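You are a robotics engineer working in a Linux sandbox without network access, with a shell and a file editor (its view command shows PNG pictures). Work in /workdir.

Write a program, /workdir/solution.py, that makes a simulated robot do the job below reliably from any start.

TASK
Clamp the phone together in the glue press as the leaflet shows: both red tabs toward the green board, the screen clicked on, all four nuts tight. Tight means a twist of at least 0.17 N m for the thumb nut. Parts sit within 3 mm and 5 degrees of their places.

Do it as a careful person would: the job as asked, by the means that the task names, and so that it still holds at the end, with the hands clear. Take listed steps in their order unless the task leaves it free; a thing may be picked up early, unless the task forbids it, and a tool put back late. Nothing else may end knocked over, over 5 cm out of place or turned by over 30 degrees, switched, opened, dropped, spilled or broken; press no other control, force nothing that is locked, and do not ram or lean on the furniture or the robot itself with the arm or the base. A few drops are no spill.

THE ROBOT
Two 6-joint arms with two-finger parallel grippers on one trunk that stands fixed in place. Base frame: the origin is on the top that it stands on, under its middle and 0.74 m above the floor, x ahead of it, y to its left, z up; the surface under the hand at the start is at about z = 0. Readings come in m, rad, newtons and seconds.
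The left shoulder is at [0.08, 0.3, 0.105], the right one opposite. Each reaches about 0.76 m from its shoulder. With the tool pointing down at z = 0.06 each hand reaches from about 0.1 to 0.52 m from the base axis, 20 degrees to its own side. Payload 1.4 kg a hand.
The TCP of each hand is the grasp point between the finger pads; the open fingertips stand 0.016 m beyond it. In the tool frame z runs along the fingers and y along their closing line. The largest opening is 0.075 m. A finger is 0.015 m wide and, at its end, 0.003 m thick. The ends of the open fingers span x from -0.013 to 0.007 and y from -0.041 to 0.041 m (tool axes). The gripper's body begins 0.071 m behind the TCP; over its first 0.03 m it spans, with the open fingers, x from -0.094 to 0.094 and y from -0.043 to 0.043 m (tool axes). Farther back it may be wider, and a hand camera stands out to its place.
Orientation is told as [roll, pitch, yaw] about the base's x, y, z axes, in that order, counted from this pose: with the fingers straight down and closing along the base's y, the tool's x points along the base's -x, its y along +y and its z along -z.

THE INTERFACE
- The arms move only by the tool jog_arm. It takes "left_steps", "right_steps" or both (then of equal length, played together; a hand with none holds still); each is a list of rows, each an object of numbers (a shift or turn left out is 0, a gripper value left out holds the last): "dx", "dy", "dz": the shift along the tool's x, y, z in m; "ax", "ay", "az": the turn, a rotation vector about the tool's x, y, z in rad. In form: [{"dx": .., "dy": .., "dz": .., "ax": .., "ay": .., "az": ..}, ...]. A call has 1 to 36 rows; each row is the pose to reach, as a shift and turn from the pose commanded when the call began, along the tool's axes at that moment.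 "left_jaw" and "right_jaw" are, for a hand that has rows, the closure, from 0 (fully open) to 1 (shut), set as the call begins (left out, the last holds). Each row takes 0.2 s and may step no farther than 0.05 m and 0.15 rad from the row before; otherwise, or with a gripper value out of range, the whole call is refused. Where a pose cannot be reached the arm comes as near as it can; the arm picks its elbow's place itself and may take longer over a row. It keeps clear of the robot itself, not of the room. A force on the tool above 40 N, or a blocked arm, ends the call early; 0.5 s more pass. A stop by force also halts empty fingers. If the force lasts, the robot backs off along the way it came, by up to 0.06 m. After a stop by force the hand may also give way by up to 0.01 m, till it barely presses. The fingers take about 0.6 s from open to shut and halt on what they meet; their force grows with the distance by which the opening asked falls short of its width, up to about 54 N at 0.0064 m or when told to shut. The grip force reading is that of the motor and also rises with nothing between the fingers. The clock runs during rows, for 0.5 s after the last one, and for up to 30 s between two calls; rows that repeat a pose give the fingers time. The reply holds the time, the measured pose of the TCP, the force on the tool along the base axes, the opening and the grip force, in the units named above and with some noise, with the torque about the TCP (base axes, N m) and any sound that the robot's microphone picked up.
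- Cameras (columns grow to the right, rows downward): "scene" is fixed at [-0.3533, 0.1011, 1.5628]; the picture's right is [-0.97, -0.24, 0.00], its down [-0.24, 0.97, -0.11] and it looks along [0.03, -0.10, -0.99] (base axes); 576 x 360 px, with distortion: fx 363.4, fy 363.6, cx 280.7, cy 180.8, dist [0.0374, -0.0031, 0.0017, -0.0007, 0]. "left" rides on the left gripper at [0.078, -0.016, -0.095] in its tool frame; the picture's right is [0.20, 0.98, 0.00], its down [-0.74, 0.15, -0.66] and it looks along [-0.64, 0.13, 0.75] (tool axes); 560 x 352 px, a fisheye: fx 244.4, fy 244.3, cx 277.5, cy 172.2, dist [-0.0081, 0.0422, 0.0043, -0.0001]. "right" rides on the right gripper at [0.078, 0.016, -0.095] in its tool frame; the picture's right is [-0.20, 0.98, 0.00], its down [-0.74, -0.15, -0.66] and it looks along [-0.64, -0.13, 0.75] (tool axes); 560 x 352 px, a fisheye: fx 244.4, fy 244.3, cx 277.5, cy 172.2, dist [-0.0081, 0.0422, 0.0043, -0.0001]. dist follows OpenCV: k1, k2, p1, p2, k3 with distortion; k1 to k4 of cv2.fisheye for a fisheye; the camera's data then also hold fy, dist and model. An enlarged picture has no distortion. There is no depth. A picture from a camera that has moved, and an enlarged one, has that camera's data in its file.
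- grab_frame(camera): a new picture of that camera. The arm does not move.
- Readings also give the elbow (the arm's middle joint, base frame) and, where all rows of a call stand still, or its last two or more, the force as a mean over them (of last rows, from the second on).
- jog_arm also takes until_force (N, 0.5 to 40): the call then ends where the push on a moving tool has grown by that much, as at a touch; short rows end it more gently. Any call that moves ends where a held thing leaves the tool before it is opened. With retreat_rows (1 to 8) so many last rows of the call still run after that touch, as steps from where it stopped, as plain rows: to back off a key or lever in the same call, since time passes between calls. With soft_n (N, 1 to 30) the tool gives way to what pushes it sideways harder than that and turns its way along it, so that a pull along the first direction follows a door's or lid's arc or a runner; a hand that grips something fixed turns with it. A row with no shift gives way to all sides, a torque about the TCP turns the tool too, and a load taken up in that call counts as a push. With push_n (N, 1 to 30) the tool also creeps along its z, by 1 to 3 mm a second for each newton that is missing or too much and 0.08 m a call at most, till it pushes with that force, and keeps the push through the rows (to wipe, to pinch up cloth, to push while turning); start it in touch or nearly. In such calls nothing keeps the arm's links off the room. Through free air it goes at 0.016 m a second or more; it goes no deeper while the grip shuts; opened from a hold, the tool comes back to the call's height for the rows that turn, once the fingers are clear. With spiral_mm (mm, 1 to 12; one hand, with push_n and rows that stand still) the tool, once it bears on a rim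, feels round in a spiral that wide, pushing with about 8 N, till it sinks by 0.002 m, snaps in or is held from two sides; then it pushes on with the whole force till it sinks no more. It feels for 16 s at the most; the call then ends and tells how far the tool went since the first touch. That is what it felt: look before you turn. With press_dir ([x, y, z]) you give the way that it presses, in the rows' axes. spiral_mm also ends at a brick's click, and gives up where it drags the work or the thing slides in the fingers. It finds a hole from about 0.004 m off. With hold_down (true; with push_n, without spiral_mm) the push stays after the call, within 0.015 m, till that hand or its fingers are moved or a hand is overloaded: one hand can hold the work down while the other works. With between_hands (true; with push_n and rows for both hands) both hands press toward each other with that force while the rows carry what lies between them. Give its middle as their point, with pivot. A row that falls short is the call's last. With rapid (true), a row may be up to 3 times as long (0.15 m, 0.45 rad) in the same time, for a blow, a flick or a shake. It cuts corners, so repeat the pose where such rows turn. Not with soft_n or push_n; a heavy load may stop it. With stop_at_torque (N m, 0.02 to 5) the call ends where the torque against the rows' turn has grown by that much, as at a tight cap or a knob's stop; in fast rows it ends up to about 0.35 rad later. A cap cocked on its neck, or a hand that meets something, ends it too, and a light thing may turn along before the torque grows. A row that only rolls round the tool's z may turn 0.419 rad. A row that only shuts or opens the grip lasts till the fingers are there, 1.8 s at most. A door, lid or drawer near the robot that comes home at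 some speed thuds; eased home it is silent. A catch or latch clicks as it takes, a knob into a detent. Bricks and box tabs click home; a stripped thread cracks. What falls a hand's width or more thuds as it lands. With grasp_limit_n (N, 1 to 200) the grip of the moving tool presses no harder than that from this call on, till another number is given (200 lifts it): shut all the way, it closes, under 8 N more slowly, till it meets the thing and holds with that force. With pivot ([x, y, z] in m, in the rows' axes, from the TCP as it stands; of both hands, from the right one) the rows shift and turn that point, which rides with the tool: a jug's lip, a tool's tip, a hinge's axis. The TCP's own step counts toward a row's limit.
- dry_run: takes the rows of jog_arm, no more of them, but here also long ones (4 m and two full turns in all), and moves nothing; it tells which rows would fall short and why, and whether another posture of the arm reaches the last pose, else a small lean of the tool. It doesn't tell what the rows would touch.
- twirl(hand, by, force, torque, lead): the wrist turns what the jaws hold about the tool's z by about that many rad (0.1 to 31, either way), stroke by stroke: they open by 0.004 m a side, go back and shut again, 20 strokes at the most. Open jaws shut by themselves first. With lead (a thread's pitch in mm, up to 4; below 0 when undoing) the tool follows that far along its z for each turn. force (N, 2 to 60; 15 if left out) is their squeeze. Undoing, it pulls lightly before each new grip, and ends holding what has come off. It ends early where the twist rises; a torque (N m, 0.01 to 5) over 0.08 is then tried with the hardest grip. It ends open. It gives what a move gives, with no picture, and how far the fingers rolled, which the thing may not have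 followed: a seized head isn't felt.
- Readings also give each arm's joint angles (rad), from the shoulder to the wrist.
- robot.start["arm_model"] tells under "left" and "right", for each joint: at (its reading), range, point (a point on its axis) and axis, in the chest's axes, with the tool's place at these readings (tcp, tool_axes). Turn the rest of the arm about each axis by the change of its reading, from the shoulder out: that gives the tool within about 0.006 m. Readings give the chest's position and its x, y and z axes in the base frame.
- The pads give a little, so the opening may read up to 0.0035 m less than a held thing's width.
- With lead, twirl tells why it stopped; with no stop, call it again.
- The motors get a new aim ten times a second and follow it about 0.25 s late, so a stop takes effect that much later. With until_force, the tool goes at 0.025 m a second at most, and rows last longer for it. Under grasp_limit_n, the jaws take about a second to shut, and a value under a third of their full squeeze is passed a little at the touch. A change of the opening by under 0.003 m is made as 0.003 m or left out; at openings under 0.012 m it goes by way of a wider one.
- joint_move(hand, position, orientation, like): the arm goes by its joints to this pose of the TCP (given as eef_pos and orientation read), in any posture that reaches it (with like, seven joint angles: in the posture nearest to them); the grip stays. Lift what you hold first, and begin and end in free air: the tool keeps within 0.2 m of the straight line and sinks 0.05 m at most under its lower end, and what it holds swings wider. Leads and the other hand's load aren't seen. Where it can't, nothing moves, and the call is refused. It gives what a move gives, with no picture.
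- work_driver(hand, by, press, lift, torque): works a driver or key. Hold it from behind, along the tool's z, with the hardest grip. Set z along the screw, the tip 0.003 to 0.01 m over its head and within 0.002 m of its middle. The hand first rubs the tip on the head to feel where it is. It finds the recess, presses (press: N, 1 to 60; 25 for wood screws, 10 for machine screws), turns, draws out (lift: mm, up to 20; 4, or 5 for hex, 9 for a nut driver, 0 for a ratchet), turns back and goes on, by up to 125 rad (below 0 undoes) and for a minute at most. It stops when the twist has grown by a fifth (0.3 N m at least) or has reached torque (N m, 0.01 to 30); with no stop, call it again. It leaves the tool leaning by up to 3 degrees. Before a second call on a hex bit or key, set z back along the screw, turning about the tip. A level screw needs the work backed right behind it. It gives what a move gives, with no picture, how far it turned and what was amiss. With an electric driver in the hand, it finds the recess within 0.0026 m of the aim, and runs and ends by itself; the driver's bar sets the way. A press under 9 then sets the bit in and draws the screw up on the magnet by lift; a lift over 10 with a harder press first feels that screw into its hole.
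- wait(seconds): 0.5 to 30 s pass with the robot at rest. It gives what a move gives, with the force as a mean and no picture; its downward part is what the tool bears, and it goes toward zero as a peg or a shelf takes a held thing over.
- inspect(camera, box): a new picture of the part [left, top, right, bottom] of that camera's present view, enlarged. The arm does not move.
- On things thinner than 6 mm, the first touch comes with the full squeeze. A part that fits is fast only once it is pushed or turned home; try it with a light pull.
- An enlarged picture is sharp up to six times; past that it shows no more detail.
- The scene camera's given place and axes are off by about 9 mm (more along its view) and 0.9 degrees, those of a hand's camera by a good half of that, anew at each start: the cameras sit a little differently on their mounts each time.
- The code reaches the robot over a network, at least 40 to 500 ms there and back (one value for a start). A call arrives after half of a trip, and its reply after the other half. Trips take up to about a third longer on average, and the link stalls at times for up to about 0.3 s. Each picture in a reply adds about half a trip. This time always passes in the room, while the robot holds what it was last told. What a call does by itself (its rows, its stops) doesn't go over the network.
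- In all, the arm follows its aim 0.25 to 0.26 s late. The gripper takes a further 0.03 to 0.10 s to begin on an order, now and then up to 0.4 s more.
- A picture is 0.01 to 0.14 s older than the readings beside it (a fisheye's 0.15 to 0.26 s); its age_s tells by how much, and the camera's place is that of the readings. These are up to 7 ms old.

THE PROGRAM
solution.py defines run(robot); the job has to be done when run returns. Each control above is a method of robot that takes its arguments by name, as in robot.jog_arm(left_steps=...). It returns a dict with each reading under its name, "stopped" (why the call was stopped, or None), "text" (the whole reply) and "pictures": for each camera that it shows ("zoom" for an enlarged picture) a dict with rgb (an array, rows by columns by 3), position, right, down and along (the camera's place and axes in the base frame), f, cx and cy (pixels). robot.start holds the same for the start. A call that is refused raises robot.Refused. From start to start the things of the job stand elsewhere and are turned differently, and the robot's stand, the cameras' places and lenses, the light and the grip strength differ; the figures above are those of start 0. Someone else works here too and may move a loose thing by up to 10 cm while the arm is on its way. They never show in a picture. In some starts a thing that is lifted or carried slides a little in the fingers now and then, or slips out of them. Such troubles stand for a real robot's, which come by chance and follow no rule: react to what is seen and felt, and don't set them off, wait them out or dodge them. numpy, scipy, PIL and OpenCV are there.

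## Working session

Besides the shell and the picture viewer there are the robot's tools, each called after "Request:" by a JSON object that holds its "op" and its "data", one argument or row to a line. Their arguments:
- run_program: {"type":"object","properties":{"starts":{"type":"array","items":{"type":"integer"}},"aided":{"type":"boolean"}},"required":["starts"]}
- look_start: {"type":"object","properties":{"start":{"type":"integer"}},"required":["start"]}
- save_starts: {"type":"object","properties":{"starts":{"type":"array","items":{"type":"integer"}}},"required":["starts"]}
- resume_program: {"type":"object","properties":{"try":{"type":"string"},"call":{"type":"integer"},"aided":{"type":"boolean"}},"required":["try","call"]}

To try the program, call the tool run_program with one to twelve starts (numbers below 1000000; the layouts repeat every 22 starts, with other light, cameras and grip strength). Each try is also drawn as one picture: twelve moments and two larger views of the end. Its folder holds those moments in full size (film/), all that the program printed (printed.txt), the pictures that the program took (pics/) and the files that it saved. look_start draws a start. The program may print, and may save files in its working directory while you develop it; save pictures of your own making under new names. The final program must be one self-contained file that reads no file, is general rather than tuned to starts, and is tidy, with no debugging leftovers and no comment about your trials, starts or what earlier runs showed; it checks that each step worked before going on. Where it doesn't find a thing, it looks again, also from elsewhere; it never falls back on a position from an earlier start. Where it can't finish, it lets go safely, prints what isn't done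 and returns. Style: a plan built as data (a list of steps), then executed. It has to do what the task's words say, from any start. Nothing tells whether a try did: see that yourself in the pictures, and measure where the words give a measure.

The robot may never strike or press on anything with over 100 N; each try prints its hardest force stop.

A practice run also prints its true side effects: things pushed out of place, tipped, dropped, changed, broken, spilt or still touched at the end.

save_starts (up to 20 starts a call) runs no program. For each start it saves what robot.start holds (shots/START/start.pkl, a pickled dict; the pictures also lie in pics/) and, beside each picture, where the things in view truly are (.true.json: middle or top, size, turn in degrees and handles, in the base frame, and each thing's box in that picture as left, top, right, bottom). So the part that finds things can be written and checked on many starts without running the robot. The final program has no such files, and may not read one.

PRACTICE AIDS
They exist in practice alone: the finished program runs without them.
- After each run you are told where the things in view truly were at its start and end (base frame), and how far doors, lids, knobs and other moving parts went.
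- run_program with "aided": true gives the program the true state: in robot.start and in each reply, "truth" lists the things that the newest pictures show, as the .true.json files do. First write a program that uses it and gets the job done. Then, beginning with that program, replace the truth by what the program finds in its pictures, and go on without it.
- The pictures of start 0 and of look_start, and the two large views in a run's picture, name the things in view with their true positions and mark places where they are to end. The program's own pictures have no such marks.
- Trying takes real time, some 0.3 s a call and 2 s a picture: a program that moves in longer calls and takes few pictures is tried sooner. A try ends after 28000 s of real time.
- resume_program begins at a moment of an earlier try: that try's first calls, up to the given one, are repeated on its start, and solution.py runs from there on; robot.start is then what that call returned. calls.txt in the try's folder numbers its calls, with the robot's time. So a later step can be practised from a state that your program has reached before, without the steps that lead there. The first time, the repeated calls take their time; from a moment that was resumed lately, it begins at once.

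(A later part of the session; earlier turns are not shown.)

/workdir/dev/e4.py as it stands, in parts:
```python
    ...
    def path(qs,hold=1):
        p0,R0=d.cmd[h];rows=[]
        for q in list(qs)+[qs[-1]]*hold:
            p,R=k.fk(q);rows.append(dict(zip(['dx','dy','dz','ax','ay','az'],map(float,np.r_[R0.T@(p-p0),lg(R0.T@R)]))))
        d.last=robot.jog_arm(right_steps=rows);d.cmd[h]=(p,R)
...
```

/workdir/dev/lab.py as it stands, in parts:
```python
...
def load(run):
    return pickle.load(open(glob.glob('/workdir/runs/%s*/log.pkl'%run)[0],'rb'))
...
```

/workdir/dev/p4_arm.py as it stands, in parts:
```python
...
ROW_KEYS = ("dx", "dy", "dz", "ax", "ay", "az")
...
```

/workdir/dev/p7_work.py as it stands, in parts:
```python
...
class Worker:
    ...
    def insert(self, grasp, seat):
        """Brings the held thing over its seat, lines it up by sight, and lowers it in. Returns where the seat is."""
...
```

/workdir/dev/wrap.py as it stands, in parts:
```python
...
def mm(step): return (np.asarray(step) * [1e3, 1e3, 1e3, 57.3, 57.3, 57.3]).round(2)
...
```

View /workdir/tmp/a.png

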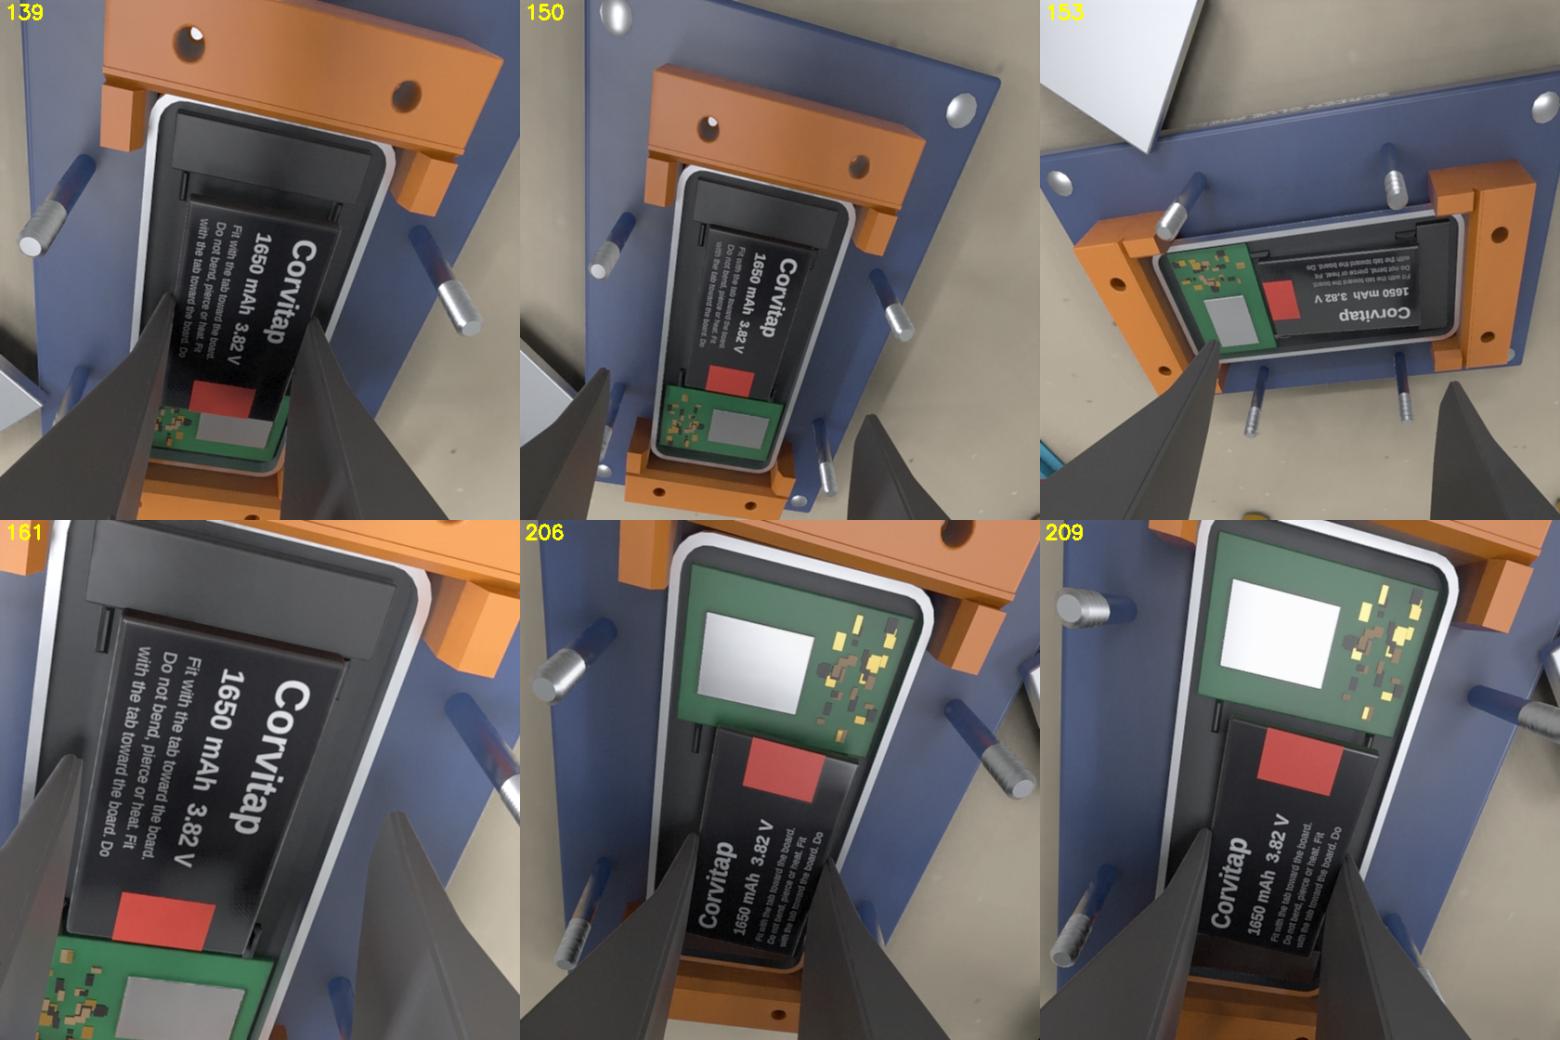

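```bash
cd /workdir && cat > tmp/t26.py <<'EOF'
import sys; sys.path.insert(0,'/workdir/dev'); from lab import *; import lab
log=load(sys.argv[1])
for n in range(int(sys.argv[2]),int(sys.argv[3])+1):
    name,kw,r,_=log[n]
    if isinstance(r,str): print(n,name,'REFUSED',r); continue
    h=sys.argv[4] if len(sys.argv)>4 else 'left'
    rows=kw.get(h+'_steps'); 
    print(n,name,{k:v for k,v in kw.items() if not k.endswith('_steps') and k not in('like','orientation','position')},len(rows) if rows else '',mm([rows[-1].get(k,0) for k in ROW_KEYS]).round() if rows else '',r.get('t'),r.get(h+'_eef_pos'),r.get(h+'_orientation'),r.get(h+'_gripper_width'),r.get(h+'_contact_force'),r.get('stopped'))
EOF
python tmp/t26.py 020_start19 215 240 | cut -c1-250; grep -n "Trouble\|=====" runs/020_start8/printed.txt | cut -c1-120| head -40; grep -n "Trouble\|=====" runs/020_start2/printed.txt | cut -c1-120| head -30
```

```text
215 inspect {'camera': 'left', 'box': [164, 111, 394, 127]}   None None None None None None
216 jog_arm {} 4 [-4.  4.  5. -1.  1. -0.] 508.5 [0.2633, 0.2238, 0.0421] [-0.049, 0.283, 1.572] 0.0352 [-0.9, 10.7, 18.7] stopped in row 2 (left hand): the force on the tool passed its limit at 50 N (the readings are from after the stop); the comman
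217 joint_move {'hand': 'left'}   509.3 [0.2637, 0.2239, 0.043] [-0.049, 0.285, 1.572] 0.0352 [-0.4, 2.9, 6.4] None
218 joint_move {'hand': 'left'}   510.1 [0.2638, 0.224, 0.0433] [-0.049, 0.285, 1.572] 0.0352 [-1.9, 1.6, 2.2] None
219 jog_arm {} 5 [-13.   5.  19.  -1.  -2.  -1.] 512.0 [0.2635, 0.2252, 0.0427] [-0.042, 0.314, 1.582] 0.0352 [-0.7, 0.6, 7.0] stopped in row 4 (left hand): the force on the tool passed its limit at 49 N (the readings are from after the stop); the co
220 joint_move {'hand': 'left'}   512.8 [0.2632, 0.2253, 0.0432] [-0.039, 0.314, 1.585] 0.0352 [-2.3, 1.1, 3.5] None
221 joint_move {'hand': 'left'}   513.7 [0.2631, 0.225, 0.0432] [-0.039, 0.314, 1.583] 0.0352 [-0.7, 1.2, 2.2] None
222 joint_move {'hand': 'left'}   514.5 [0.2632, 0.225, 0.0433] [-0.039, 0.314, 1.583] 0.0352 [-0.1, 0.8, 1.5] None
223 jog_arm {} 24 [147.  13.  95. -24.   0.  86.] 520.1 [0.2477, 0.0595, 0.0146] [-0.047, 0.271, 0.028] 0.0352 [10.0, 2.7, 30.9] None
224 joint_move {'hand': 'left'}   520.9 [0.2486, 0.0585, 0.0185] [-0.054, 0.269, 0.028] 0.0352 [5.8, -1.4, 11.8] None
225 jog_arm {} 13 [-12.  -4.  14.   0.  -2.   1.] 524.2 [0.2475, 0.06, 0.0143] [-0.045, 0.276, 0.025] 0.0352 [7.5, 4.6, 29.0] None
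226 joint_move {'hand': 'left'}   525.0 [0.2484, 0.0593, 0.0183] [-0.054, 0.276, 0.024] 0.0352 [5.4, -1.2, 11.2] None
227 joint_move {'hand': 'left'}   525.9 [0.2486, 0.0594, 0.0193] [-0.056, 0.276, 0.026] 0.0352 [1.8, 0.0, 4.0] None
228 jog_arm {} 13 [-13.  -3.  17.  -0.  -3.   0.] 529.2 [0.2489, 0.0608, 0.0143] [-0.045, 0.267, 0.025] 0.0352 [10.5, 3.4, 29.8] None
229 joint_move {'hand': 'left'}   530.1 [0.2499, 0.0601, 0.0184] [-0.054, 0.267, 0.024] 0.0352 [6.0, -0.4, 12.1] None
230 jog_arm {} 4 [-12.  -4.  14.  -0.  -2.   0.] 531.5 [0.2485, 0.0609, 0.0131] [-0.042, 0.273, 0.025] 0.0352 [9.5, 5.5, 30.1] None
231 joint_move {'hand': 'left'}   532.4 [0.25, 0.0602, 0.0182] [-0.054, 0.269, 0.024] 0.0352 [6.4, 0.0, 13.7] None
232 joint_move {'hand': 'left'}   533.2 [0.2504, 0.0601, 0.0192] [-0.056, 0.269, 0.026] 0.0352 [0.5, 0.7, 2.8] None
233 jog_arm {} 4 [-12.  -3.  18.  -1.  -3.   0.] 534.7 [0.249, 0.0609, 0.0142] [-0.042, 0.274, 0.026] 0.0352 [9.8, 4.6, 30.0] None
234 joint_move {'hand': 'left'}   535.6 [0.25, 0.0601, 0.0186] [-0.052, 0.272, 0.026] 0.0352 [4.5, 1.5, 11.0] None
235 jog_arm {} 4 [-12.  -4.  14.   0.  -3.   0.] 537.0 [0.2491, 0.0608, 0.0149] [-0.047, 0.269, 0.026] 0.0352 [10.4, 2.0, 30.6] None
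236 joint_move {'hand': 'left'}   537.9 [0.2503, 0.0603, 0.0185] [-0.054, 0.269, 0.026] 0.0352 [5.7, -1.1, 12.0] None
237 jog_arm {} 8 [ 23.  -4. -87.   0.  -0.   0.] 540.4 [0.2514, 0.0603, 0.1024] [-0.056, 0.267, 0.026] 0.0352 [0.2, 0.0, -1.4] None
238 jog_arm {'left_jaw': 0.0} 11 [-16. 168. -26.  24.  -6. -54.] 543.2 [0.2643, 0.2322, 0.1161] [-0.204, 0.277, 0.997] 0.075 [1.7, -0.9, 0.1] None
239 joint_move {'hand': 'left'}   544.1 [0.2639, 0.2322, 0.1158] [-0.203, 0.279, 0.997] 0.075 [-0.3, 0.2, -1.0] None
240 jog_arm {'left_jaw': 0.0} 4 [ 0.  0.  0. -0.  0.  0.] 545.5 [0.2638, 0.2323, 0.1159] [-0.203, 0.279, 0.997] 0.075 [1.0, 0.8, 1.1] None
1:[#0 t=0 r=0] ===== find the press and the parts cpu 1
34:[#33 t=90 r=115] ===== put end stop 1 on its pins cpu 32
48:[#55 t=145 r=176] ===== put end stop 2 on its pins cpu 39
62:[#78 t=187 r=222] ===== lay the phone body between the stops cpu 43
76:[#101 t=238 r=278] ===== lay the battery in, its tab toward the board cpu 50
86:Trouble: the fingers did not get down beside the battery.
95:Trouble: the fingers did not get down beside the battery.
104:Trouble: the fingers did not get down beside the battery.
126:Trouble: the fingers did not get down beside the battery.
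143:[#212 t=540 r=574] ===== lay the screen on, its tab toward the board cpu 128
157:[#235 t=594 r=638] ===== click the screen on cpu 137
162:Trouble: the screen has not clicked on.
172:Trouble: the screen has not clicked on.
192:Trouble: the screen has not clicked on.
212:Trouble: the screen has not clicked on.
232:Trouble: the screen has not clicked on.
251:[#415 t=935 r=1063] ===== lay the pad on the screen cpu 179
259:Trouble: the fingers did not get down beside the pad.
283:Trouble: the pad could not be fetched.
303:[#495 t=1207 r=1302] ===== lay the pressure plate on the pad cpu 222
316:[#519 t=1256 r=1351] ===== put clamp bar 1 over its studs cpu 227
330:[#542 t=1299 r=1401] ===== put clamp bar 2 over its studs cpu 231
344:[#565 t=1343 r=1450] ===== screw nut 1 on cpu 234
368:[#624 t=1498 r=1617] ===== screw nut 2 on cpu 241
393:[#687 t=1663 r=1789] ===== screw nut 3 on cpu 249
418:[#751 t=1828 r=1954] ===== screw nut 4 on cpu 255
442:[#811 t=1985 r=2103] ===== bring nut 1 to bear on its bar cpu 262
447:[#824 t=2020 r=2139] ===== bring nut 2 to bear on its bar cpu 263
451:[#833 t=2042 r=2161] ===== bring nut 3 to bear on its bar cpu 264
455:[#842 t=2064 r=2187] ===== bring nut 4 to bear on its bar cpu 265
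459:[#852 t=2088 r=2214] ===== tighten the nuts crosswise cpu 267
531:[#1255 t=2608 r=3069] ===== look the work over cpu 294
532:Trouble: the end stop does not show in its place.
535:Trouble: the end stop does not show in its place.
538:Trouble: the end stop does not show in its place.
541:Trouble: the end stop does not show in its place.
544:Trouble: the end stop does not show in its place.
547:Trouble: the end stop does not show in its place.
1:[#0 t=0 r=0] ===== find the press and the parts cpu 1
36:[#32 t=90 r=130] ===== put end stop 1 on its pins cpu 39
50:[#53 t=140 r=181] ===== put end stop 2 on its pins cpu 48
64:[#75 t=181 r=227] ===== lay the phone body between the stops cpu 51
78:[#97 t=225 r=273] ===== lay the battery in, its tab toward the board cpu 57
96:[#123 t=302 r=362] ===== lay the screen on, its tab toward the board cpu 69
110:[#146 t=348 r=421] ===== click the screen on cpu 77
114:[#154 t=367 r=436] ===== lay the pad on the screen cpu 78
128:[#179 t=426 r=493] ===== lay the pressure plate on the pad cpu 85
145:Trouble: the pressure plate does not sit in its place.
168:[#244 t=532 r=618] ===== put clamp bar 1 over its studs cpu 105
182:[#265 t=573 r=668] ===== put clamp bar 2 over its studs cpu 109
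196:[#287 t=617 r=714] ===== screw nut 1 on cpu 113
221:[#350 t=784 r=891] ===== screw nut 2 on cpu 120
246:[#414 t=955 r=1057] ===== screw nut 3 on cpu 127
271:[#477 t=1122 r=1225] ===== screw nut 4 on cpu 133
295:[#536 t=1278 r=1388] ===== bring nut 1 to bear on its bar cpu 140
301:[#549 t=1314 r=1444] ===== bring nut 2 to bear on its bar cpu 141
305:[#559 t=1342 r=1521] ===== bring nut 3 to bear on its bar cpu 142
309:[#568 t=1363 r=1567] ===== bring nut 4 to bear on its bar cpu 144
313:[#577 t=1382 r=1588] ===== tighten the nuts crosswise cpu 145
373:[#861 t=1761 r=2170] ===== look the work over cpu 168
374:Trouble: the end stop does not show in its place.
377:Trouble: the end stop does not show in its place.
380:Trouble: the end stop does not show in its place.
383:Trouble: the end stop does not show in its place.
386:Trouble: the end stop does not show in its place.
389:Trouble: the end stop does not show in its place.
```

```bash
cd /workdir && sed -n '1,33p;76,302p' runs/020_start8/printed.txt | cut -c1-190
```

```text
[#0 t=0 r=0] ===== find the press and the parts cpu 1
[#3 t=7 r=7]   press 0.89 620 [ -11.37   14.91   -6.31   -1.37    0.81 -177.96]
[#5 t=12 r=12]   press 0.63 442 [  -1.4    10.34   -2.68    0.14   -5.22 -179.33]
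[#7 t=18 r=18]   press 0.94 602 [ -13.69   -4.23  -14.48   -2.05    1.8  -178.18]
[#9 t=23 r=23]   press 0.95 599 [ 1.63 -4.77 -3.08  0.71  0.59 -0.23]
[#11 t=27 r=27]   press 0.91 580 [-10.94  -3.15  -3.26   1.48   1.19  -1.08]
[#13 t=30 r=30]   press 0.92 599 [-0.38 -6.39 -2.57  1.02  0.74 -0.29]
[#15 t=33 r=33]   press 0.92 670 [ 0.53 -1.38  2.75 -0.13  0.31 -0.37]
[#16 t=33 r=38] leaflet 281 0.55 [  1.17 351.67   2.48  -0.05   0.11   0.06]
[#16 t=33 r=38] left errors [-0.009  0.015 -0.008 -0.028 -0.007 -0.039 -0.     0.001 -0.001 -0.002 -0.002  0.001  0.001 -0.    -0.     0.002 -0.003  0.002 -0.     0.    -0.     0.006 -0.006 
[#16 t=33 r=61] things 
     phone body     [263. 189.  12.  -1.  -2. -92.] merit 102 NEW 
     end stop       [452. -92.   0.   0.   0.  98.] merit 68 NEW 
     screen         [361. 186.  11.   1.  -0. -92.] merit 63 NEW 
     pad            [ 177. -242.   11.    0.    0.   78.] merit 60 NEW 
     battery        [ 145.  175.    0.    1.   -2. -128.] merit 56 NEW 
     end stop       [472.   6.  -0.   1.  -1. 165.] merit 48 NEW 
     pressure plate [ 289. -230.    8.   -6.    9.   85.] merit 46 NEW 
     thumb nut      [367. -11.   1.   1.   0.  -0.] merit 45 NEW 
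     clamp bar      [ 390. -292.    7.   -1.    1.   78.] merit 45 NEW 
     thumb nut      [155. -73.  -0.   0.   1.   0.] merit 44 NEW 
     thumb nut      [133.  59.   1.  -1.  -0.   0.] merit 43 NEW 
     thumb nut      [380. -92.   2.   1.   0.   0.] merit 39 NEW 
     clamp bar      [ 342. -279.    7.   -0.    0.   78.] merit 38 NEW GONE []
[#20 t=63 r=78]   press 0.96 579 [ -4.3    0.21   5.29   1.99  -2.76 178.58]
[#22 t=69 r=84]   press 0.9 647 [-10.78  17.85  10.13  -0.12  -1.93 179.82]
[#24 t=73 r=88]   press 0.92 640 [0.41 0.49 3.72 0.17 0.12 0.37]
[#26 t=79 r=94]   press 0.93 635 [ 0.65  1.    0.67  0.33  0.65 -0.3 ]
[#28 t=82 r=97]   press 0.92 584 [ 0.45  1.82 -0.4   0.01  0.74  0.36]
[#30 t=86 r=101]   press 0.95 652 [-0.36 -1.15 -1.12 -0.08 -0.12  0.05]
[#32 t=90 r=104]   press 0.9 650 [-2.3   0.01 -1.73  0.46 -0.39  0.27]
[#33 t=90 r=106] right errors [-0.009  0.011  0.002 -0.003  0.023 -0.033  0.002  0.001  0.003 -0.003  0.007 -0.001  0.01   0.003 -0.    -0.003 -0.004 -0.001  0.    -0.001 -0.001 -0.002  0.00
[#33 t=90 r=115] things GONE []
[#101 t=238 r=278] ===== lay the battery in, its tab toward the board cpu 50
[#101 t=238 r=280] plan left battery direct cost 2.02 hold [ 0.   0.  16.8  0.   0.   0. ] open 0.0501
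[#104 t=247 r=289] things GONE []
#105 jog_arm left hand out of reach, approached as far as the arm can: row 4 (row 4: the arm would meet the robot's body; short by 0.013 m and 0.0 rad) 
[#108 t=255 r=300]   close 0.89 161 [-2.74 -3.   -3.57  0.2  -1.32  0.02] at [ 138.37  170.46   -2.99    2.16   -0.55 -127.46] f 927
#110 jog_arm stopped in row 4 (left hand): the force on the tool changed by as much as was asked 
[#110 t=259 r=303]   STOP [0.3, -0.7, 5.2] [0.01, 0.12, 0.03] 0.0498
#112 jog_arm stopped in row 4 (left hand): the force on the tool changed by as much as was asked 
[#112 t=261 r=304]   STOP [-0.4, -0.2, 4.1] [0.03, 0.09, 0.05] 0.0498
[#113 t=262 r=305]   down [ 0.69 -1.25 -4.42 -0.64 -0.32 -0.18] [-0.4, 0.2, 1.5]
Trouble: the fingers did not get down beside the battery.
[#113 t=262 r=305] TROUBLE
[#118 t=268 r=312] things GONE []
[#118 t=268 r=314] plan left battery direct cost 3.00 hold [13.   0.  16.8  0.   0.   0. ] open 0.0501
[#120 t=273 r=322] things GONE []
#121 jog_arm left hand out of reach, approached as far as the arm can: row 4 (row 4: the arm would meet the robot's body; short by 0.013 m and 0.035 rad) 
[#124 t=282 r=332]   close 0.92 165 [-2.36 -3.75 -4.45 -0.64 -1.01  0.08] at [ 138.26  170.1    -2.72    1.66   -0.33 -127.14] f 930
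#126 jog_arm left hand out of reach, approached as far as the arm can: row 3 (row 3: the arm would meet the robot's body; short by 0.004 m and 0.0 rad) 
[#127 t=287 r=335]   down [ 0.21 -1.17 -4.22 -0.02  0.03 -0.02] [0.4, -2.5, 5.5]
Trouble: the fingers did not get down beside the battery.
[#127 t=287 r=335] TROUBLE
#128 REFUSED it found no way there; nothing moved
[#132 t=293 r=344] things GONE []
[#132 t=293 r=346] plan left battery direct cost 3.44 hold [ 0.   0.  16.8  0.   0.   0. ] open 0.0501
[#135 t=301 r=355] things GONE []
#137 jog_arm left hand out of reach, approached as far as the arm can: row 4 (row 4: the arm would meet the robot's body; short by 0.009 m and 0.0 rad) 
[#138 t=310 r=364]   close 0.91 163 [-1.07 -2.49 -1.74 -1.12  1.61 -0.06] at [ 139.91  171.79   -1.11   -1.89    0.02 -127.47] f 923
[#141 t=316 r=368]   down [-2.07  2.66 -7.29  0.06  0.51  0.23] [-0.4, -0.9, 0.8]
Trouble: the fingers did not get down beside the battery.
[#141 t=316 r=368] TROUBLE
[#146 t=322 r=374] things GONE []
[#146 t=322 r=376] plan right battery direct cost 3.56 hold [  7.51  -0.    17.27  43.55  -0.   174.67] open 0.0501
[#149 t=338 r=389] things GONE []
[#149 t=338 r=391] plan left battery direct cost 2.69 hold [-6.   0.  16.8  0.   0.   0. ] open 0.0501
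[#153 t=357 r=404] things GONE []
[#153 t=357 r=406] plan right battery direct cost 3.57 hold [  7.51  -0.    17.27  43.55  -0.   174.67] open 0.0501
[#157 t=375 r=420] things GONE []
[#157 t=375 r=422] plan left battery direct cost 2.70 hold [-6.   0.  16.8  0.   0.   0. ] open 0.0501
[#161 t=393 r=434] things GONE []
[#161 t=393 r=437] plan right battery direct cost 3.58 hold [  7.51  -0.    17.27  43.55  -0.   174.67] open 0.0501
[#164 t=410 r=448] things GONE []
[#164 t=410 r=450] plan left battery direct cost 2.68 hold [-6.   0.  16.8  0.   0.   0. ] open 0.0501
[#168 t=428 r=464] things GONE []
[#168 t=428 r=467] plan right battery direct cost 3.56 hold [  7.51  -0.    17.27  43.55  -0.   174.67] open 0.0501
[#171 t=446 r=479] things GONE []
[#171 t=446 r=481] plan left battery direct cost 2.70 hold [-6.   0.  16.8  0.   0.   0. ] open 0.0501
[#175 t=464 r=495] things GONE []
#176 jog_arm left hand out of reach, approached as far as the arm can: row 4 (row 4: the arm would meet the robot's body; short by 0.007 m and 0.0 rad) 
[#177 t=469 r=501]   close 0.86 154 [-1.04 -2.74 -3.16 -1.98  1.96 -0.4 ] at [ 139.86  171.14   -2.22   -2.12   -0.22 -127.74] f 933
[#180 t=475 r=505]   down [-0.    0.74 -6.13 -0.04 -0.17 -0.09] [0.4, 0.0, 1.1]
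Trouble: the fingers did not get down beside the battery.
[#180 t=475 r=505] TROUBLE
[#185 t=481 r=514] things GONE []
[#185 t=481 r=517] plan right battery direct cost 3.59 hold [  7.51  -0.    17.27  43.55  -0.   174.67] open 0.0501
[#189 t=502 r=531] things GONE []
#191 jog_arm right hand out of reach, approached as far as the arm can: row 7 (row 7: the arm would meet the robot's body; short by 0.018 m and 0.0 rad) 
[#194 t=512 r=543]   close 0.87 156 [-1.86  0.39  1.8   0.54  0.19  0.36] at [ 141.87  178.56    2.99    0.3     1.46 -126.84] f 933
[#197 t=516 r=546]   down [-0.15  1.57 -0.73  0.18 -0.07 -0.14] [-0.3, -5.1, 3.2]
[#198 t=518 r=548]   grip 0.0351 25.9 [-0.17  0.    0.9   0.   -0.15  0.  ]
[#202 t=524 r=557]   press 0.9 539 [-1.69  0.62  0.08  0.61  0.54  0.13] f 503
[#202 t=524 r=558]   load 0 0.95 86 [ 1.38 -0.91 -0.49  0.66  0.1   0.78]
[#202 t=524 r=558]   off [-1.94  2.88  1.59  0.92  0.91  1.62]
[#203 t=530 r=562]   settled [ 0.44 -0.33  0.01 -0.02 -0.14  0.17]
[#205 t=533 r=565]   lowered 0.5 [-0.49 -1.01  0.44 -0.23  0.16 -0.05] [-1.4, -2.7, 4.6]
[#206 t=534 r=567]   lowered 0.0 [-0.11 -1.29  0.85  0.05 -0.09 -0.08] [0.7, -0.1, 7.7]
[#212 t=540 r=573]   press 0.87 680 [-0.27  0.22 -0.21  0.51  0.3  -0.15] f 477
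[#212 t=540 r=574]   seat battery 1.0 40 [-0.11 -0.41 -0.03 -0.69 -0.24  0.48]
[#212 t=540 r=574] ===== lay the screen on, its tab toward the board cpu 128
[#212 t=540 r=576] plan left screen direct cost 1.74 hold [-2.5   0.   15.09  0.   -9.    0.  ] open 0.07210000000000001
[#216 t=555 r=589] things GONE []
[#218 t=562 r=595]   close 0.99 262 [-0.58  0.02 -0.47 -0.34  0.1  -0.15] at [357.17 188.01   9.5    0.5    0.57 -92.31] f 568
[#220 t=565 r=598]   down [ 1.06  0.4   0.79 -0.18 -0.09  0.18] [-0.2, 0.7, 1.1]
[#221 t=567 r=600]   grip 0.0573 16.2 [-0.45  0.   -1.71  0.   -0.22  0.  ]
[#225 t=573 r=610]   press 0.9 402 [-0.01  0.21 -0.16 -0.08  0.29  0.08] f 540
[#225 t=573 r=611]   load 0 0.99 193 [ 0.88  0.08 -0.54  0.2  -0.25 -0.31]
[#225 t=573 r=611]   off [ 0.85  1.64  0.08  0.4  -0.31  0.25]
[#227 t=582 r=621]   settled [-0.35 -0.15 -0.38  0.05  0.05  0.11]
[#228 t=584 r=624]   lowered 6.0 [-0.54  0.4  -1.43  0.11  0.15 -0.05] [-0.6, 1.2, 0.8]
[#229 t=586 r=627]   lowered 0.3 [-1.44  0.02  0.99  0.1   0.02 -0.11] [0.1, -0.7, 6.5]
[#235 t=594 r=637]   press 0.91 675 [-1.89 -1.    0.06 -0.13  0.26 -0.23] f 538
[#235 t=594 r=638]   seat screen 0.99 204 [-0.38  0.36  0.1   0.61 -0.3  -0.4 ]
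[#235 t=594 r=638] ===== click the screen on cpu 137
[#238 t=604 r=649]   push 12 {} [-2.6, 1.9, 9.6]
[#240 t=608 r=656]   push 22 {} [-3.3, -2.8, 23.0]
[#242 t=612 r=663]   push 26 {} [-4.4, -2.5, 26.6]
[#244 t=616 r=670]   push 30 {} [-5.6, -0.9, 30.2]
Trouble: the screen has not clicked on.
[#246 t=619 r=674] TROUBLE
[#250 t=623 r=679] things 
     clamp bar      [ 389. -294.    8.   -2.    0.   78.] merit 45 NEW GONE ['clamp bar']
[#254 t=628 r=685]   press 0.94 882 [-0.68 -0.88  0.66 -0.41  0.12 -0.25] f 489
[#254 t=628 r=686]   seat screen 0.98 184 [ 0.89  0.14 -0.35  0.83  0.06 -0.44]
[#257 t=637 r=695]   push 12 {} [-0.9, -0.8, 14.5]
[#259 t=641 r=701]   push 22 {} [-2.9, -0.2, 22.6]
[#261 t=645 r=707]   push 26 {} [-3.1, -3.6, 27.4]
[#263 t=650 r=713]   push 30 {} [-5.6, -2.9, 29.6]
Trouble: the screen has not clicked on.
[#265 t=652 r=716] TROUBLE
[#269 t=656 r=722] things GONE []
[#269 t=656 r=723] plan left screen direct cost 1.34 hold [-2.5   0.   15.09  0.   -9.    0.  ] open 0.07210000000000001
[#272 t=664 r=730] things GONE []
[#274 t=668 r=736]   close 0.98 222 [-1.91 -1.33  0.14 -0.73 -0.86 -0.29] at [276.66 -39.38  28.58   0.55   0.5  -90.2 ] f 559
[#276 t=672 r=739]   down [ 0.11 -0.31  0.81 -0.03 -0.05 -0.05] [0.2, -0.2, 1.4]
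[#277 t=675 r=742]   grip 0.0579 15.6 [-0.6   0.   -1.4   0.   -0.18  0.  ]
[#281 t=678 r=749]   press 0.9 410 [-0.75 -0.08  0.48 -0.19  0.35  0.05] f 562
[#281 t=678 r=751]   load 0 0.98 218 [ 1.53  0.06  0.08  0.12 -0.41 -0.06]
[#281 t=678 r=751]   off [ 1.12 -3.06  0.7  -0.01  0.12 -0.2 ]
[#284 t=691 r=770]   settled [ 0.63 -0.63 -0.44 -0.07  0.09 -0.02]
[#285 t=693 r=773]   lowered 6.0 [-0.43 -0.57  0.4   0.05  0.05  0.15] [-0.7, 2.0, -0.9]
[#286 t=695 r=776]   lowered 0.3 [ 0.34  0.77 -0.19 -0.04  0.06  0.03] [-0.4, 0.1, 1.5]
[#292 t=701 r=784]   press 0.91 671 [-0.92 -0.48 -0.19 -0.09  0.2  -0.16] f 542
[#292 t=701 r=784]   seat screen 0.99 190 [ 0.26 -0.36  0.11  0.56 -0.16  0.08]
[#295 t=711 r=793]   push 12 {} [-1.7, -1.7, 16.4]
[#297 t=715 r=799]   push 22 {} [-3.9, -3.0, 22.1]
[#299 t=720 r=804]   push 26 {} [-5.1, -1.5, 26.7]
[#301 t=724 r=811]   push 30 {} [-5.9, -3.1, 30.7]
Trouble: the screen has not clicked on.
[#303 t=726 r=814] TROUBLE
[#307 t=730 r=820] things GONE []
[#307 t=730 r=821] plan left screen direct cost 1.34 hold [-2.5   0.   15.09  0.   -9.    0.  ] open 0.07210000000000001
[#310 t=738 r=828] things GONE []
[#312 t=742 r=833]   close 1.0 224 [-0.96 -1.18 -0.21 -0.73  0.26 -0.42] at [277.21 -39.67  28.24  -0.08  -0.3  -90.22] f 572
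[#314 t=746 r=835]   down [ 0.64  0.92  0.46 -0.08  0.09 -0.07] [0.2, 0.3, 1.2]
[#315 t=748 r=838]   grip 0.0579 16.4 [ 0.71  0.   -1.04  0.   -0.13  0.  ]
[#319 t=751 r=845]   press 0.9 410 [ 0.15 -0.17  0.66 -0.28  0.24  0.12] f 549
[#319 t=751 r=846]   load 0 0.98 196 [ 0.41  0.04  0.44  0.08 -0.34  0.08]
[#319 t=751 r=846]   off [-0.43 -0.38  2.01  0.13  0.12 -0.04]
[#320 t=756 r=853]   settled [-0.23  0.43  0.   -0.01  0.04 -0.  ]
[#321 t=758 r=856]   lowered 6.0 [-0.87 -0.35 -1.92  0.16  0.06 -0.17] [-0.1, -0.5, 1.1]
[#322 t=760 r=858]   lowered 0.3 [-0.31  0.29 -0.11  0.04  0.05  0.04] [1.9, -0.6, -0.1]
[#328 t=766 r=865]   press 0.91 685 [-0.65 -0.3   0.02 -0.01  0.15 -0.13] f 537
[#328 t=766 r=865]   seat screen 1.0 220 [ 0.75 -0.09 -0.32  0.05 -0.24  0.05]
[#331 t=776 r=874]   push 12 {} [-2.2, -0.5, 11.4]
[#333 t=780 r=880]   push 22 {} [-4.4, -2.2, 21.9]
[#335 t=784 r=886]   push 26 {} [-4.8, -1.8, 27.3]
[#337 t=788 r=891]   push 30 {} [-6.3, -2.4, 30.7]
Trouble: the screen has not clicked on.
[#339 t=791 r=894] TROUBLE
[#343 t=795 r=900] things GONE []
[#343 t=795 r=902] plan left screen direct cost 1.34 hold [-2.5   0.   15.09  0.   -9.    0.  ] open 0.07210000000000001
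[#346 t=803 r=908] things GONE []
[#348 t=808 r=913]   close 1.0 219 [-0.15 -1.72  0.07  0.15 -1.18  0.17] at [278.11 -38.89  27.99  -0.17  -0.25 -89.92] f 578
[#350 t=811 r=915]   down [-0.34 -0.57  0.14  0.05 -0.07  0.04] [-0.6, 0.4, 0.9]
[#351 t=814 r=918]   grip 0.0579 16.2 [-0.8   0.   -1.14  0.    0.03  0.  ]
[#355 t=817 r=925]   press 0.89 405 [-1.   -0.62  0.12  0.01  0.06 -0.2 ] f 553
[#355 t=817 r=926]   load 0 0.98 195 [ 0.19  0.09  0.56 -0.37 -0.11  0.39]
[#355 t=817 r=926]   off [-0.65 -0.7   1.76  0.04  0.67  0.25]
[#358 t=830 r=942]   settled [-0.3   0.63 -1.87  0.29  0.04 -0.06]
[#359 t=831 r=944]   lowered 6.0 [ 0.25 -0.51  0.21 -0.03 -0.03 -0.06] [-1.6, 1.9, -0.8]
[#360 t=833 r=947]   lowered 0.3 [ 0.06  0.04 -0.31  0.09  0.03  0.07] [-0.2, 0.0, 1.2]
[#366 t=839 r=953]   press 0.91 675 [-0.04  0.14 -0.47 -0.03  0.21 -0.02] f 534
[#366 t=839 r=954]   seat screen 0.99 189 [-0.55 -1.07 -0.35  0.09 -0.32 -0.32]
[#371 t=852 r=964]   push 12 {} [0.5, -2.1, 12.1]
[#373 t=856 r=969]   push 22 {} [-3.8, -1.3, 21.5]
[#375 t=860 r=974]   push 26 {} [-4.0, -2.5, 28.3]
[#377 t=864 r=980]   push 30 {} [-5.6, -3.0, 30.3]
Trouble: the screen has not clicked on.
[#379 t=867 r=983] TROUBLE
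[#383 t=871 r=989] things GONE []
[#383 t=871 r=990] plan left screen direct cost 1.34 hold [-2.5   0.   15.09  0.   -9.    0.  ] open 0.07210000000000001
[#386 t=879 r=996] things GONE []
[#388 t=884 r=1002]   close 0.99 217 [ 0.22 -1.44 -0.09  0.01 -0.73  0.1 ] at [278.38 -39.04  28.08  -0.02  -0.4  -89.96] f 569
[#390 t=888 r=1004]   down [-0.2   0.19  0.96 -0.05 -0.08 -0.06] [-1.1, 2.7, 0.2]
[#391 t=890 r=1007]   grip 0.0579 15.5 [-0.1   0.   -2.21  0.    0.02  0.  ]
[#395 t=893 r=1013]   press 0.92 419 [-0.65 -0.76  0.74 -0.13 -0.04 -0.07] f 547
[#395 t=893 r=1014]   load 0 0.97 193 [ 0.29  0.08  0.55 -0.3  -0.17  0.14]
[#395 t=893 r=1014]   off [-0.48 -0.76  1.7  -0.14  0.5   0.02]
[#398 t=906 r=1031]   settled [ 1.04 -0.21 -1.15  0.08 -0.11 -0.01]
[#400 t=909 r=1037]   lowered 6.0 [ 0.21  1.53 -1.57  0.17  0.07  0.1 ] [-1.5, 0.1, -2.2]
[#401 t=911 r=1039]   lowered 0.3 [-0.79  1.43 -0.35  0.26  0.12 -0.01] [-0.6, 1.0, 1.6]
[#407 t=917 r=1046]   press 0.9 684 [-0.09 -0.17  0.04 -0.1   0.17  0.  ] f 534
[#407 t=917 r=1047]   seat screen 0.99 218 [-0.77  0.11 -0.37  0.1  -0.37 -0.23]
[#411 t=928 r=1056]   push 12 {} [0.1, -2.5, 12.0]
#413 jog_arm heard: snap snap
[#413 t=932 r=1061]   push 22 {} [-3.2, -2.4, 21.8]
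[#415 t=935 r=1063] ===== lay the pad on the screen cpu 179
[#415 t=935 r=1065] plan left pad direct cost 3.12 hold [  7.51  -0.    17.97  43.55  -0.   174.67] open 0.0709
[#418 t=941 r=1071] things GONE []
[#418 t=941 r=1072] plan right pad direct cost 2.54 hold [ 6.   0.  17.5  0.   0.   0. ] open 0.0709
[#421 t=955 r=1082] things GONE []
[#423 t=960 r=1087]   close 1.0 241 [-1.19 -1.27  0.52 -0.17  0.13 -0.11] at [ 175.74 -242.72   13.12   -0.19    0.62   78.28] f 514
#425 jog_arm right hand out of reach, approached as far as the arm can: row 3 (row 3: the arm would meet the robot's body; short by 0.005 m and 0.0 rad) 
[#426 t=964 r=1090]   down [-0.04 -0.28 -3.92  0.13  0.02 -0.24] [0.4, 0.0, 0.4]
Trouble: the fingers did not get down beside the pad.
[#426 t=964 r=1090] TROUBLE
[#431 t=970 r=1095] things 
     clamp bar      [ 389. -284.    9.    3.    2.   79.] merit 64 NEW GONE ['clamp bar']
[#431 t=970 r=1096] plan left pad direct cost 4.09 hold [ 20.51  -0.    17.97  43.55  -0.   174.67] open 0.0709
[#434 t=984 r=1105] things GONE []
[#434 t=984 r=1107] plan right pad direct cost 2.58 hold [ 6.   0.  17.5  0.   0.   0. ] open 0.0709
[#438 t=1000 r=1118] things GONE []
[#438 t=1000 r=1119] plan left pad direct cost 4.08 hold [ 20.51  -0.    17.97  43.55  -0.   174.67] open 0.0709
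[#441 t=1014 r=1129] things GONE []
[#441 t=1014 r=1131] plan right pad direct cost 2.51 hold [ 6.   0.  17.5  0.   0.   0. ] open 0.0709
[#444 t=1029 r=1141] things GONE []
[#444 t=1029 r=1143] plan left pad direct cost 4.06 hold [ 20.51  -0.    17.97  43.55  -0.   174.67] open 0.0709
[#447 t=1043 r=1154] things GONE []
[#447 t=1043 r=1155] plan right pad direct cost 2.53 hold [ 6.   0.  17.5  0.   0.   0. ] open 0.0709
[#450 t=1058 r=1166] things GONE []
[#450 t=1058 r=1167] plan left pad direct cost 4.06 hold [ 20.51  -0.    17.97  43.55  -0.   174.67] open 0.0709
[#453 t=1073 r=1178] things GONE []
[#453 t=1073 r=1180] plan right pad direct cost 2.55 hold [ 6.   0.  17.5  0.   0.   0. ] open 0.0709
[#456 t=1088 r=1190] things GONE []
[#456 t=1088 r=1191] plan left pad direct cost 4.04 hold [ 20.51  -0.    17.97  43.55  -0.   174.67] open 0.0709
[#459 t=1102 r=1202] things GONE []
[#459 t=1102 r=1204] plan right pad direct cost 2.51 hold [ 6.   0.  17.5  0.   0.   0. ] open 0.0709
[#462 t=1118 r=1215] things GONE []
Trouble: the pad could not be fetched.
[#462 t=1118 r=1217] TROUBLE
[#466 t=1124 r=1223] things GONE []
[#466 t=1124 r=1225] plan left pad direct cost 4.08 hold [ 20.51  -0.    17.97  43.55  -0.   174.67] open 0.0709
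[#469 t=1139 r=1236] things GONE []
[#469 t=1139 r=1238] plan right pad direct cost 2.52 hold [ 6.   0.  17.5  0.   0.   0. ] open 0.0709
[#472 t=1153 r=1248] things GONE []
[#472 t=1153 r=1249] plan left pad direct cost 4.05 hold [ 20.51  -0.    17.97  43.55  -0.   174.67] open 0.0709
[#475 t=1168 r=1260] things GONE []
[#477 t=1173 r=1266]   close 0.99 243 [ 0.27 -0.38  0.36 -0.21 -0.12  0.35] at [ 180.48 -244.68   14.91   -0.83    0.09   79.16] f 642
[#479 t=1177 r=1268]   down [ 0.84 -1.13  0.83 -0.36 -0.22 -0.06] [-0.9, 3.4, 0.0]
[#480 t=1179 r=1270]   grip 0.0552 9.6 [-0.03  0.   -0.36 -0.   -0.04  0.  ]
[#484 t=1184 r=1278]   press 0.93 400 [ 0.45 -1.32 -0.09 -0.07 -0.36  0.31] f 468
[#484 t=1184 r=1279]   load 0 0.96 200 [-1.81  0.17  1.77  0.13 -0.44  0.  ]
[#484 t=1184 r=1279]   off [-0.84 -0.34  1.29 -0.39 -0.44 -0.31]
[#487 t=1197 r=1291]   settled [-1.44  0.    0.72 -0.08 -0.07 -0.12]
[#488 t=1199 r=1293]   lowered 5.0 [-0.18  0.65 -0.4   0.08  0.08  0.07] [-1.1, 0.5, 1.0]
[#489 t=1200 r=1294]   lowered 0.3 [-0.4   0.27 -0.98  0.11  0.06  0.  ] [-0.7, -0.3, 1.6]
[#495 t=1207 r=1301]   press 0.92 694 [-0.21 -1.53  0.72 -0.09 -0.29  0.25] f 366
[#495 t=1207 r=1302]   seat pad 1.0 201 [-0.03  2.05 -0.22  0.04 -0.06 -0.06]
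```

```bash
cd /workdir && cat > tmp/t27.py <<'EOF'
import sys; sys.path.insert(0,'/workdir/dev'); from lab import *; import lab
log=load(sys.argv[1]); names=sys.argv[2].split(',')
for n in map(int,sys.argv[3:]):
    r=log[n][2]; tr=r.get('truth')
    if tr is None: print(n,log[n][0],'no truth'); continue
    th=tr['things'] if isinstance(tr,dict) and 'things' in tr else tr
    if isinstance(th,dict): th=[t for v in th.values() for t in (v['things'] if isinstance(v,dict) else v)]
    print(n,log[n][0],[(t['name'],t.get('centre') or t.get('middle') or t.get('top'),t.get('yaw'),t.get('tilt')) for t in th if any(k in t['name'] for k in names)])
EOF
python - <<'EOF'
import sys; sys.path.insert(0,'/workdir/dev'); from lab import *
log=load('020_start8'); r=log[234][2]; print(log[234][0], r.keys()); print(str(r['truth'])[:1200])
EOF
python tmp/t27.py 020_start8 body,battery,screen 211 212 234 235 253 254 291 327 365 406 407 416 417 418
```

```text
grab_frame dict_keys(['stopped', 'text', 'taken', 'truth', 'pictures'])
[{'name': 'end stop', 'centre': [0.265, 0.027, 0.025], 'size': [0.032, 0.076, 0.026], 'yaw': 90.0, 'tilt': 0, 'foot_top_z': [0.012, 0.038]}, {'name': 'end stop', 'centre': [0.265, -0.107, 0.025], 'size': [0.032, 0.076, 0.026], 'yaw': -90.0, 'tilt': 0, 'foot_top_z': [0.012, 0.038]}, {'name': 'open phone body', 'centre': [0.265, -0.039, 0.023], 'size': [0.124, 0.058, 0.006], 'yaw': -90.0, 'tilt': 0, 'foot_top_z': [0.02, 0.027]}, {'name': 'slim battery', 'centre': [0.264, -0.031, 0.026], 'size': [0.065, 0.036, 0.004], 'yaw': -88.0, 'tilt': 0, 'foot_top_z': [0.024, 0.029]}, {'name': 'press pad', 'centre': [0.165, -0.241, 0.016], 'size': [0.122, 0.057, 0.008], 'yaw': -102.0, 'tilt': 0, 'foot_top_z': [0.012, 0.02]}, {'name': 'pressure plate', 'centre': [0.276, -0.227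, 0.024], 'size': [0.123, 0.058, 0.026], 'yaw': -95.0, 'tilt': 10, 'foot_top_z': [0.0, 0.047]}, {'name': 'clamp bar', 'centre': [0.326, -0.274, 0.017], 'size': [0.018, 0.12, 0.01], 'yaw': -12.0, 'tilt': 0, 'foot_top_z': [0.012, 0.022]}, {'name': 'clamp bar', 'centre': [0.375, -0.284, 0.017], 'size': [0.018, 0.12, 0.01], 'yaw': -12.0, 'tilt': 0, 'foot_top_z': [0.012, 0.022]}, {'name': 'replacement screen', 'centre': [0.265, -0
211 grab_frame [('open phone body', [0.265, -0.039, 0.023], -90.0, 0), ('slim battery', [0.264, -0.031, 0.026], -89.0, 1), ('replacement screen', [0.348, 0.186, 0.013], -92.0, 0)]
212 inspect [('open phone body', [0.265, -0.039, 0.023], -90.0, 0), ('slim battery', [0.264, -0.031, 0.026], -89.0, 1), ('replacement screen', [0.348, 0.186, 0.013], -92.0, 0)]
234 grab_frame [('open phone body', [0.265, -0.039, 0.023], -90.0, 0), ('slim battery', [0.264, -0.031, 0.026], -88.0, 0), ('replacement screen', [0.265, -0.039, 0.03], -90.0, 0)]
235 inspect [('open phone body', [0.265, -0.039, 0.023], -90.0, 0), ('slim battery', [0.264, -0.031, 0.026], -88.0, 0), ('replacement screen', [0.265, -0.039, 0.03], -90.0, 0)]
253 grab_frame [('open phone body', [0.266, -0.039, 0.023], -90.0, 0), ('slim battery', [0.265, -0.03, 0.026], -88.0, 0), ('replacement screen', [0.266, -0.039, 0.03], -90.0, 0)]
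254 inspect [('open phone body', [0.266, -0.039, 0.023], -90.0, 0), ('slim battery', [0.265, -0.03, 0.026], -88.0, 0), ('replacement screen', [0.266, -0.039, 0.03], -90.0, 0)]
291 grab_frame [('open phone body', [0.265, -0.04, 0.023], -90.0, 0), ('slim battery', [0.264, -0.031, 0.026], -88.0, 0), ('replacement screen', [0.265, -0.04, 0.03], -90.0, 0)]
327 grab_frame [('open phone body', [0.266, -0.039, 0.023], -90.0, 0), ('slim battery', [0.266, -0.031, 0.025], -89.0, 2), ('replacement screen', [0.266, -0.039, 0.029], -90.0, 0)]
365 grab_frame [('open phone body', [0.265, -0.04, 0.023], -90.0, 0), ('slim battery', [0.265, -0.031, 0.025], -90.0, 2), ('replacement screen', [0.265, -0.04, 0.029], -90.0, 0)]
406 grab_frame [('open phone body', [0.264, -0.039, 0.023], -90.0, 0), ('slim battery', [0.265, -0.029, 0.025], -89.0, 2), ('replacement screen', [0.264, -0.039, 0.029], -90.0, 0)]
407 inspect [('open phone body', [0.264, -0.039, 0.023], -90.0, 0), ('slim battery', [0.265, -0.029, 0.025], -89.0, 2), ('replacement screen', [0.264, -0.039, 0.029], -90.0, 0)]
416 jog_arm [('open phone body', [0.265, -0.039, 0.023], -90.0, 0), ('slim battery', [0.266, -0.029, 0.024], -90.0, 0), ('replacement screen', [0.265, -0.039, 0.028], -91.0, 0)]
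417 jog_arm [('open phone body', [0.265, -0.039, 0.023], -90.0, 0), ('slim battery', [0.266, -0.029, 0.024], -90.0, 0), ('replacement screen', [0.265, -0.039, 0.028], -91.0, 0)]
418 grab_frame [('open phone body', [0.265, -0.039, 0.023], -90.0, 0), ('slim battery', [0.266, -0.029, 0.024], -90.0, 0), ('replacement screen', [0.265, -0.039, 0.028], -91.0, 0)]
```

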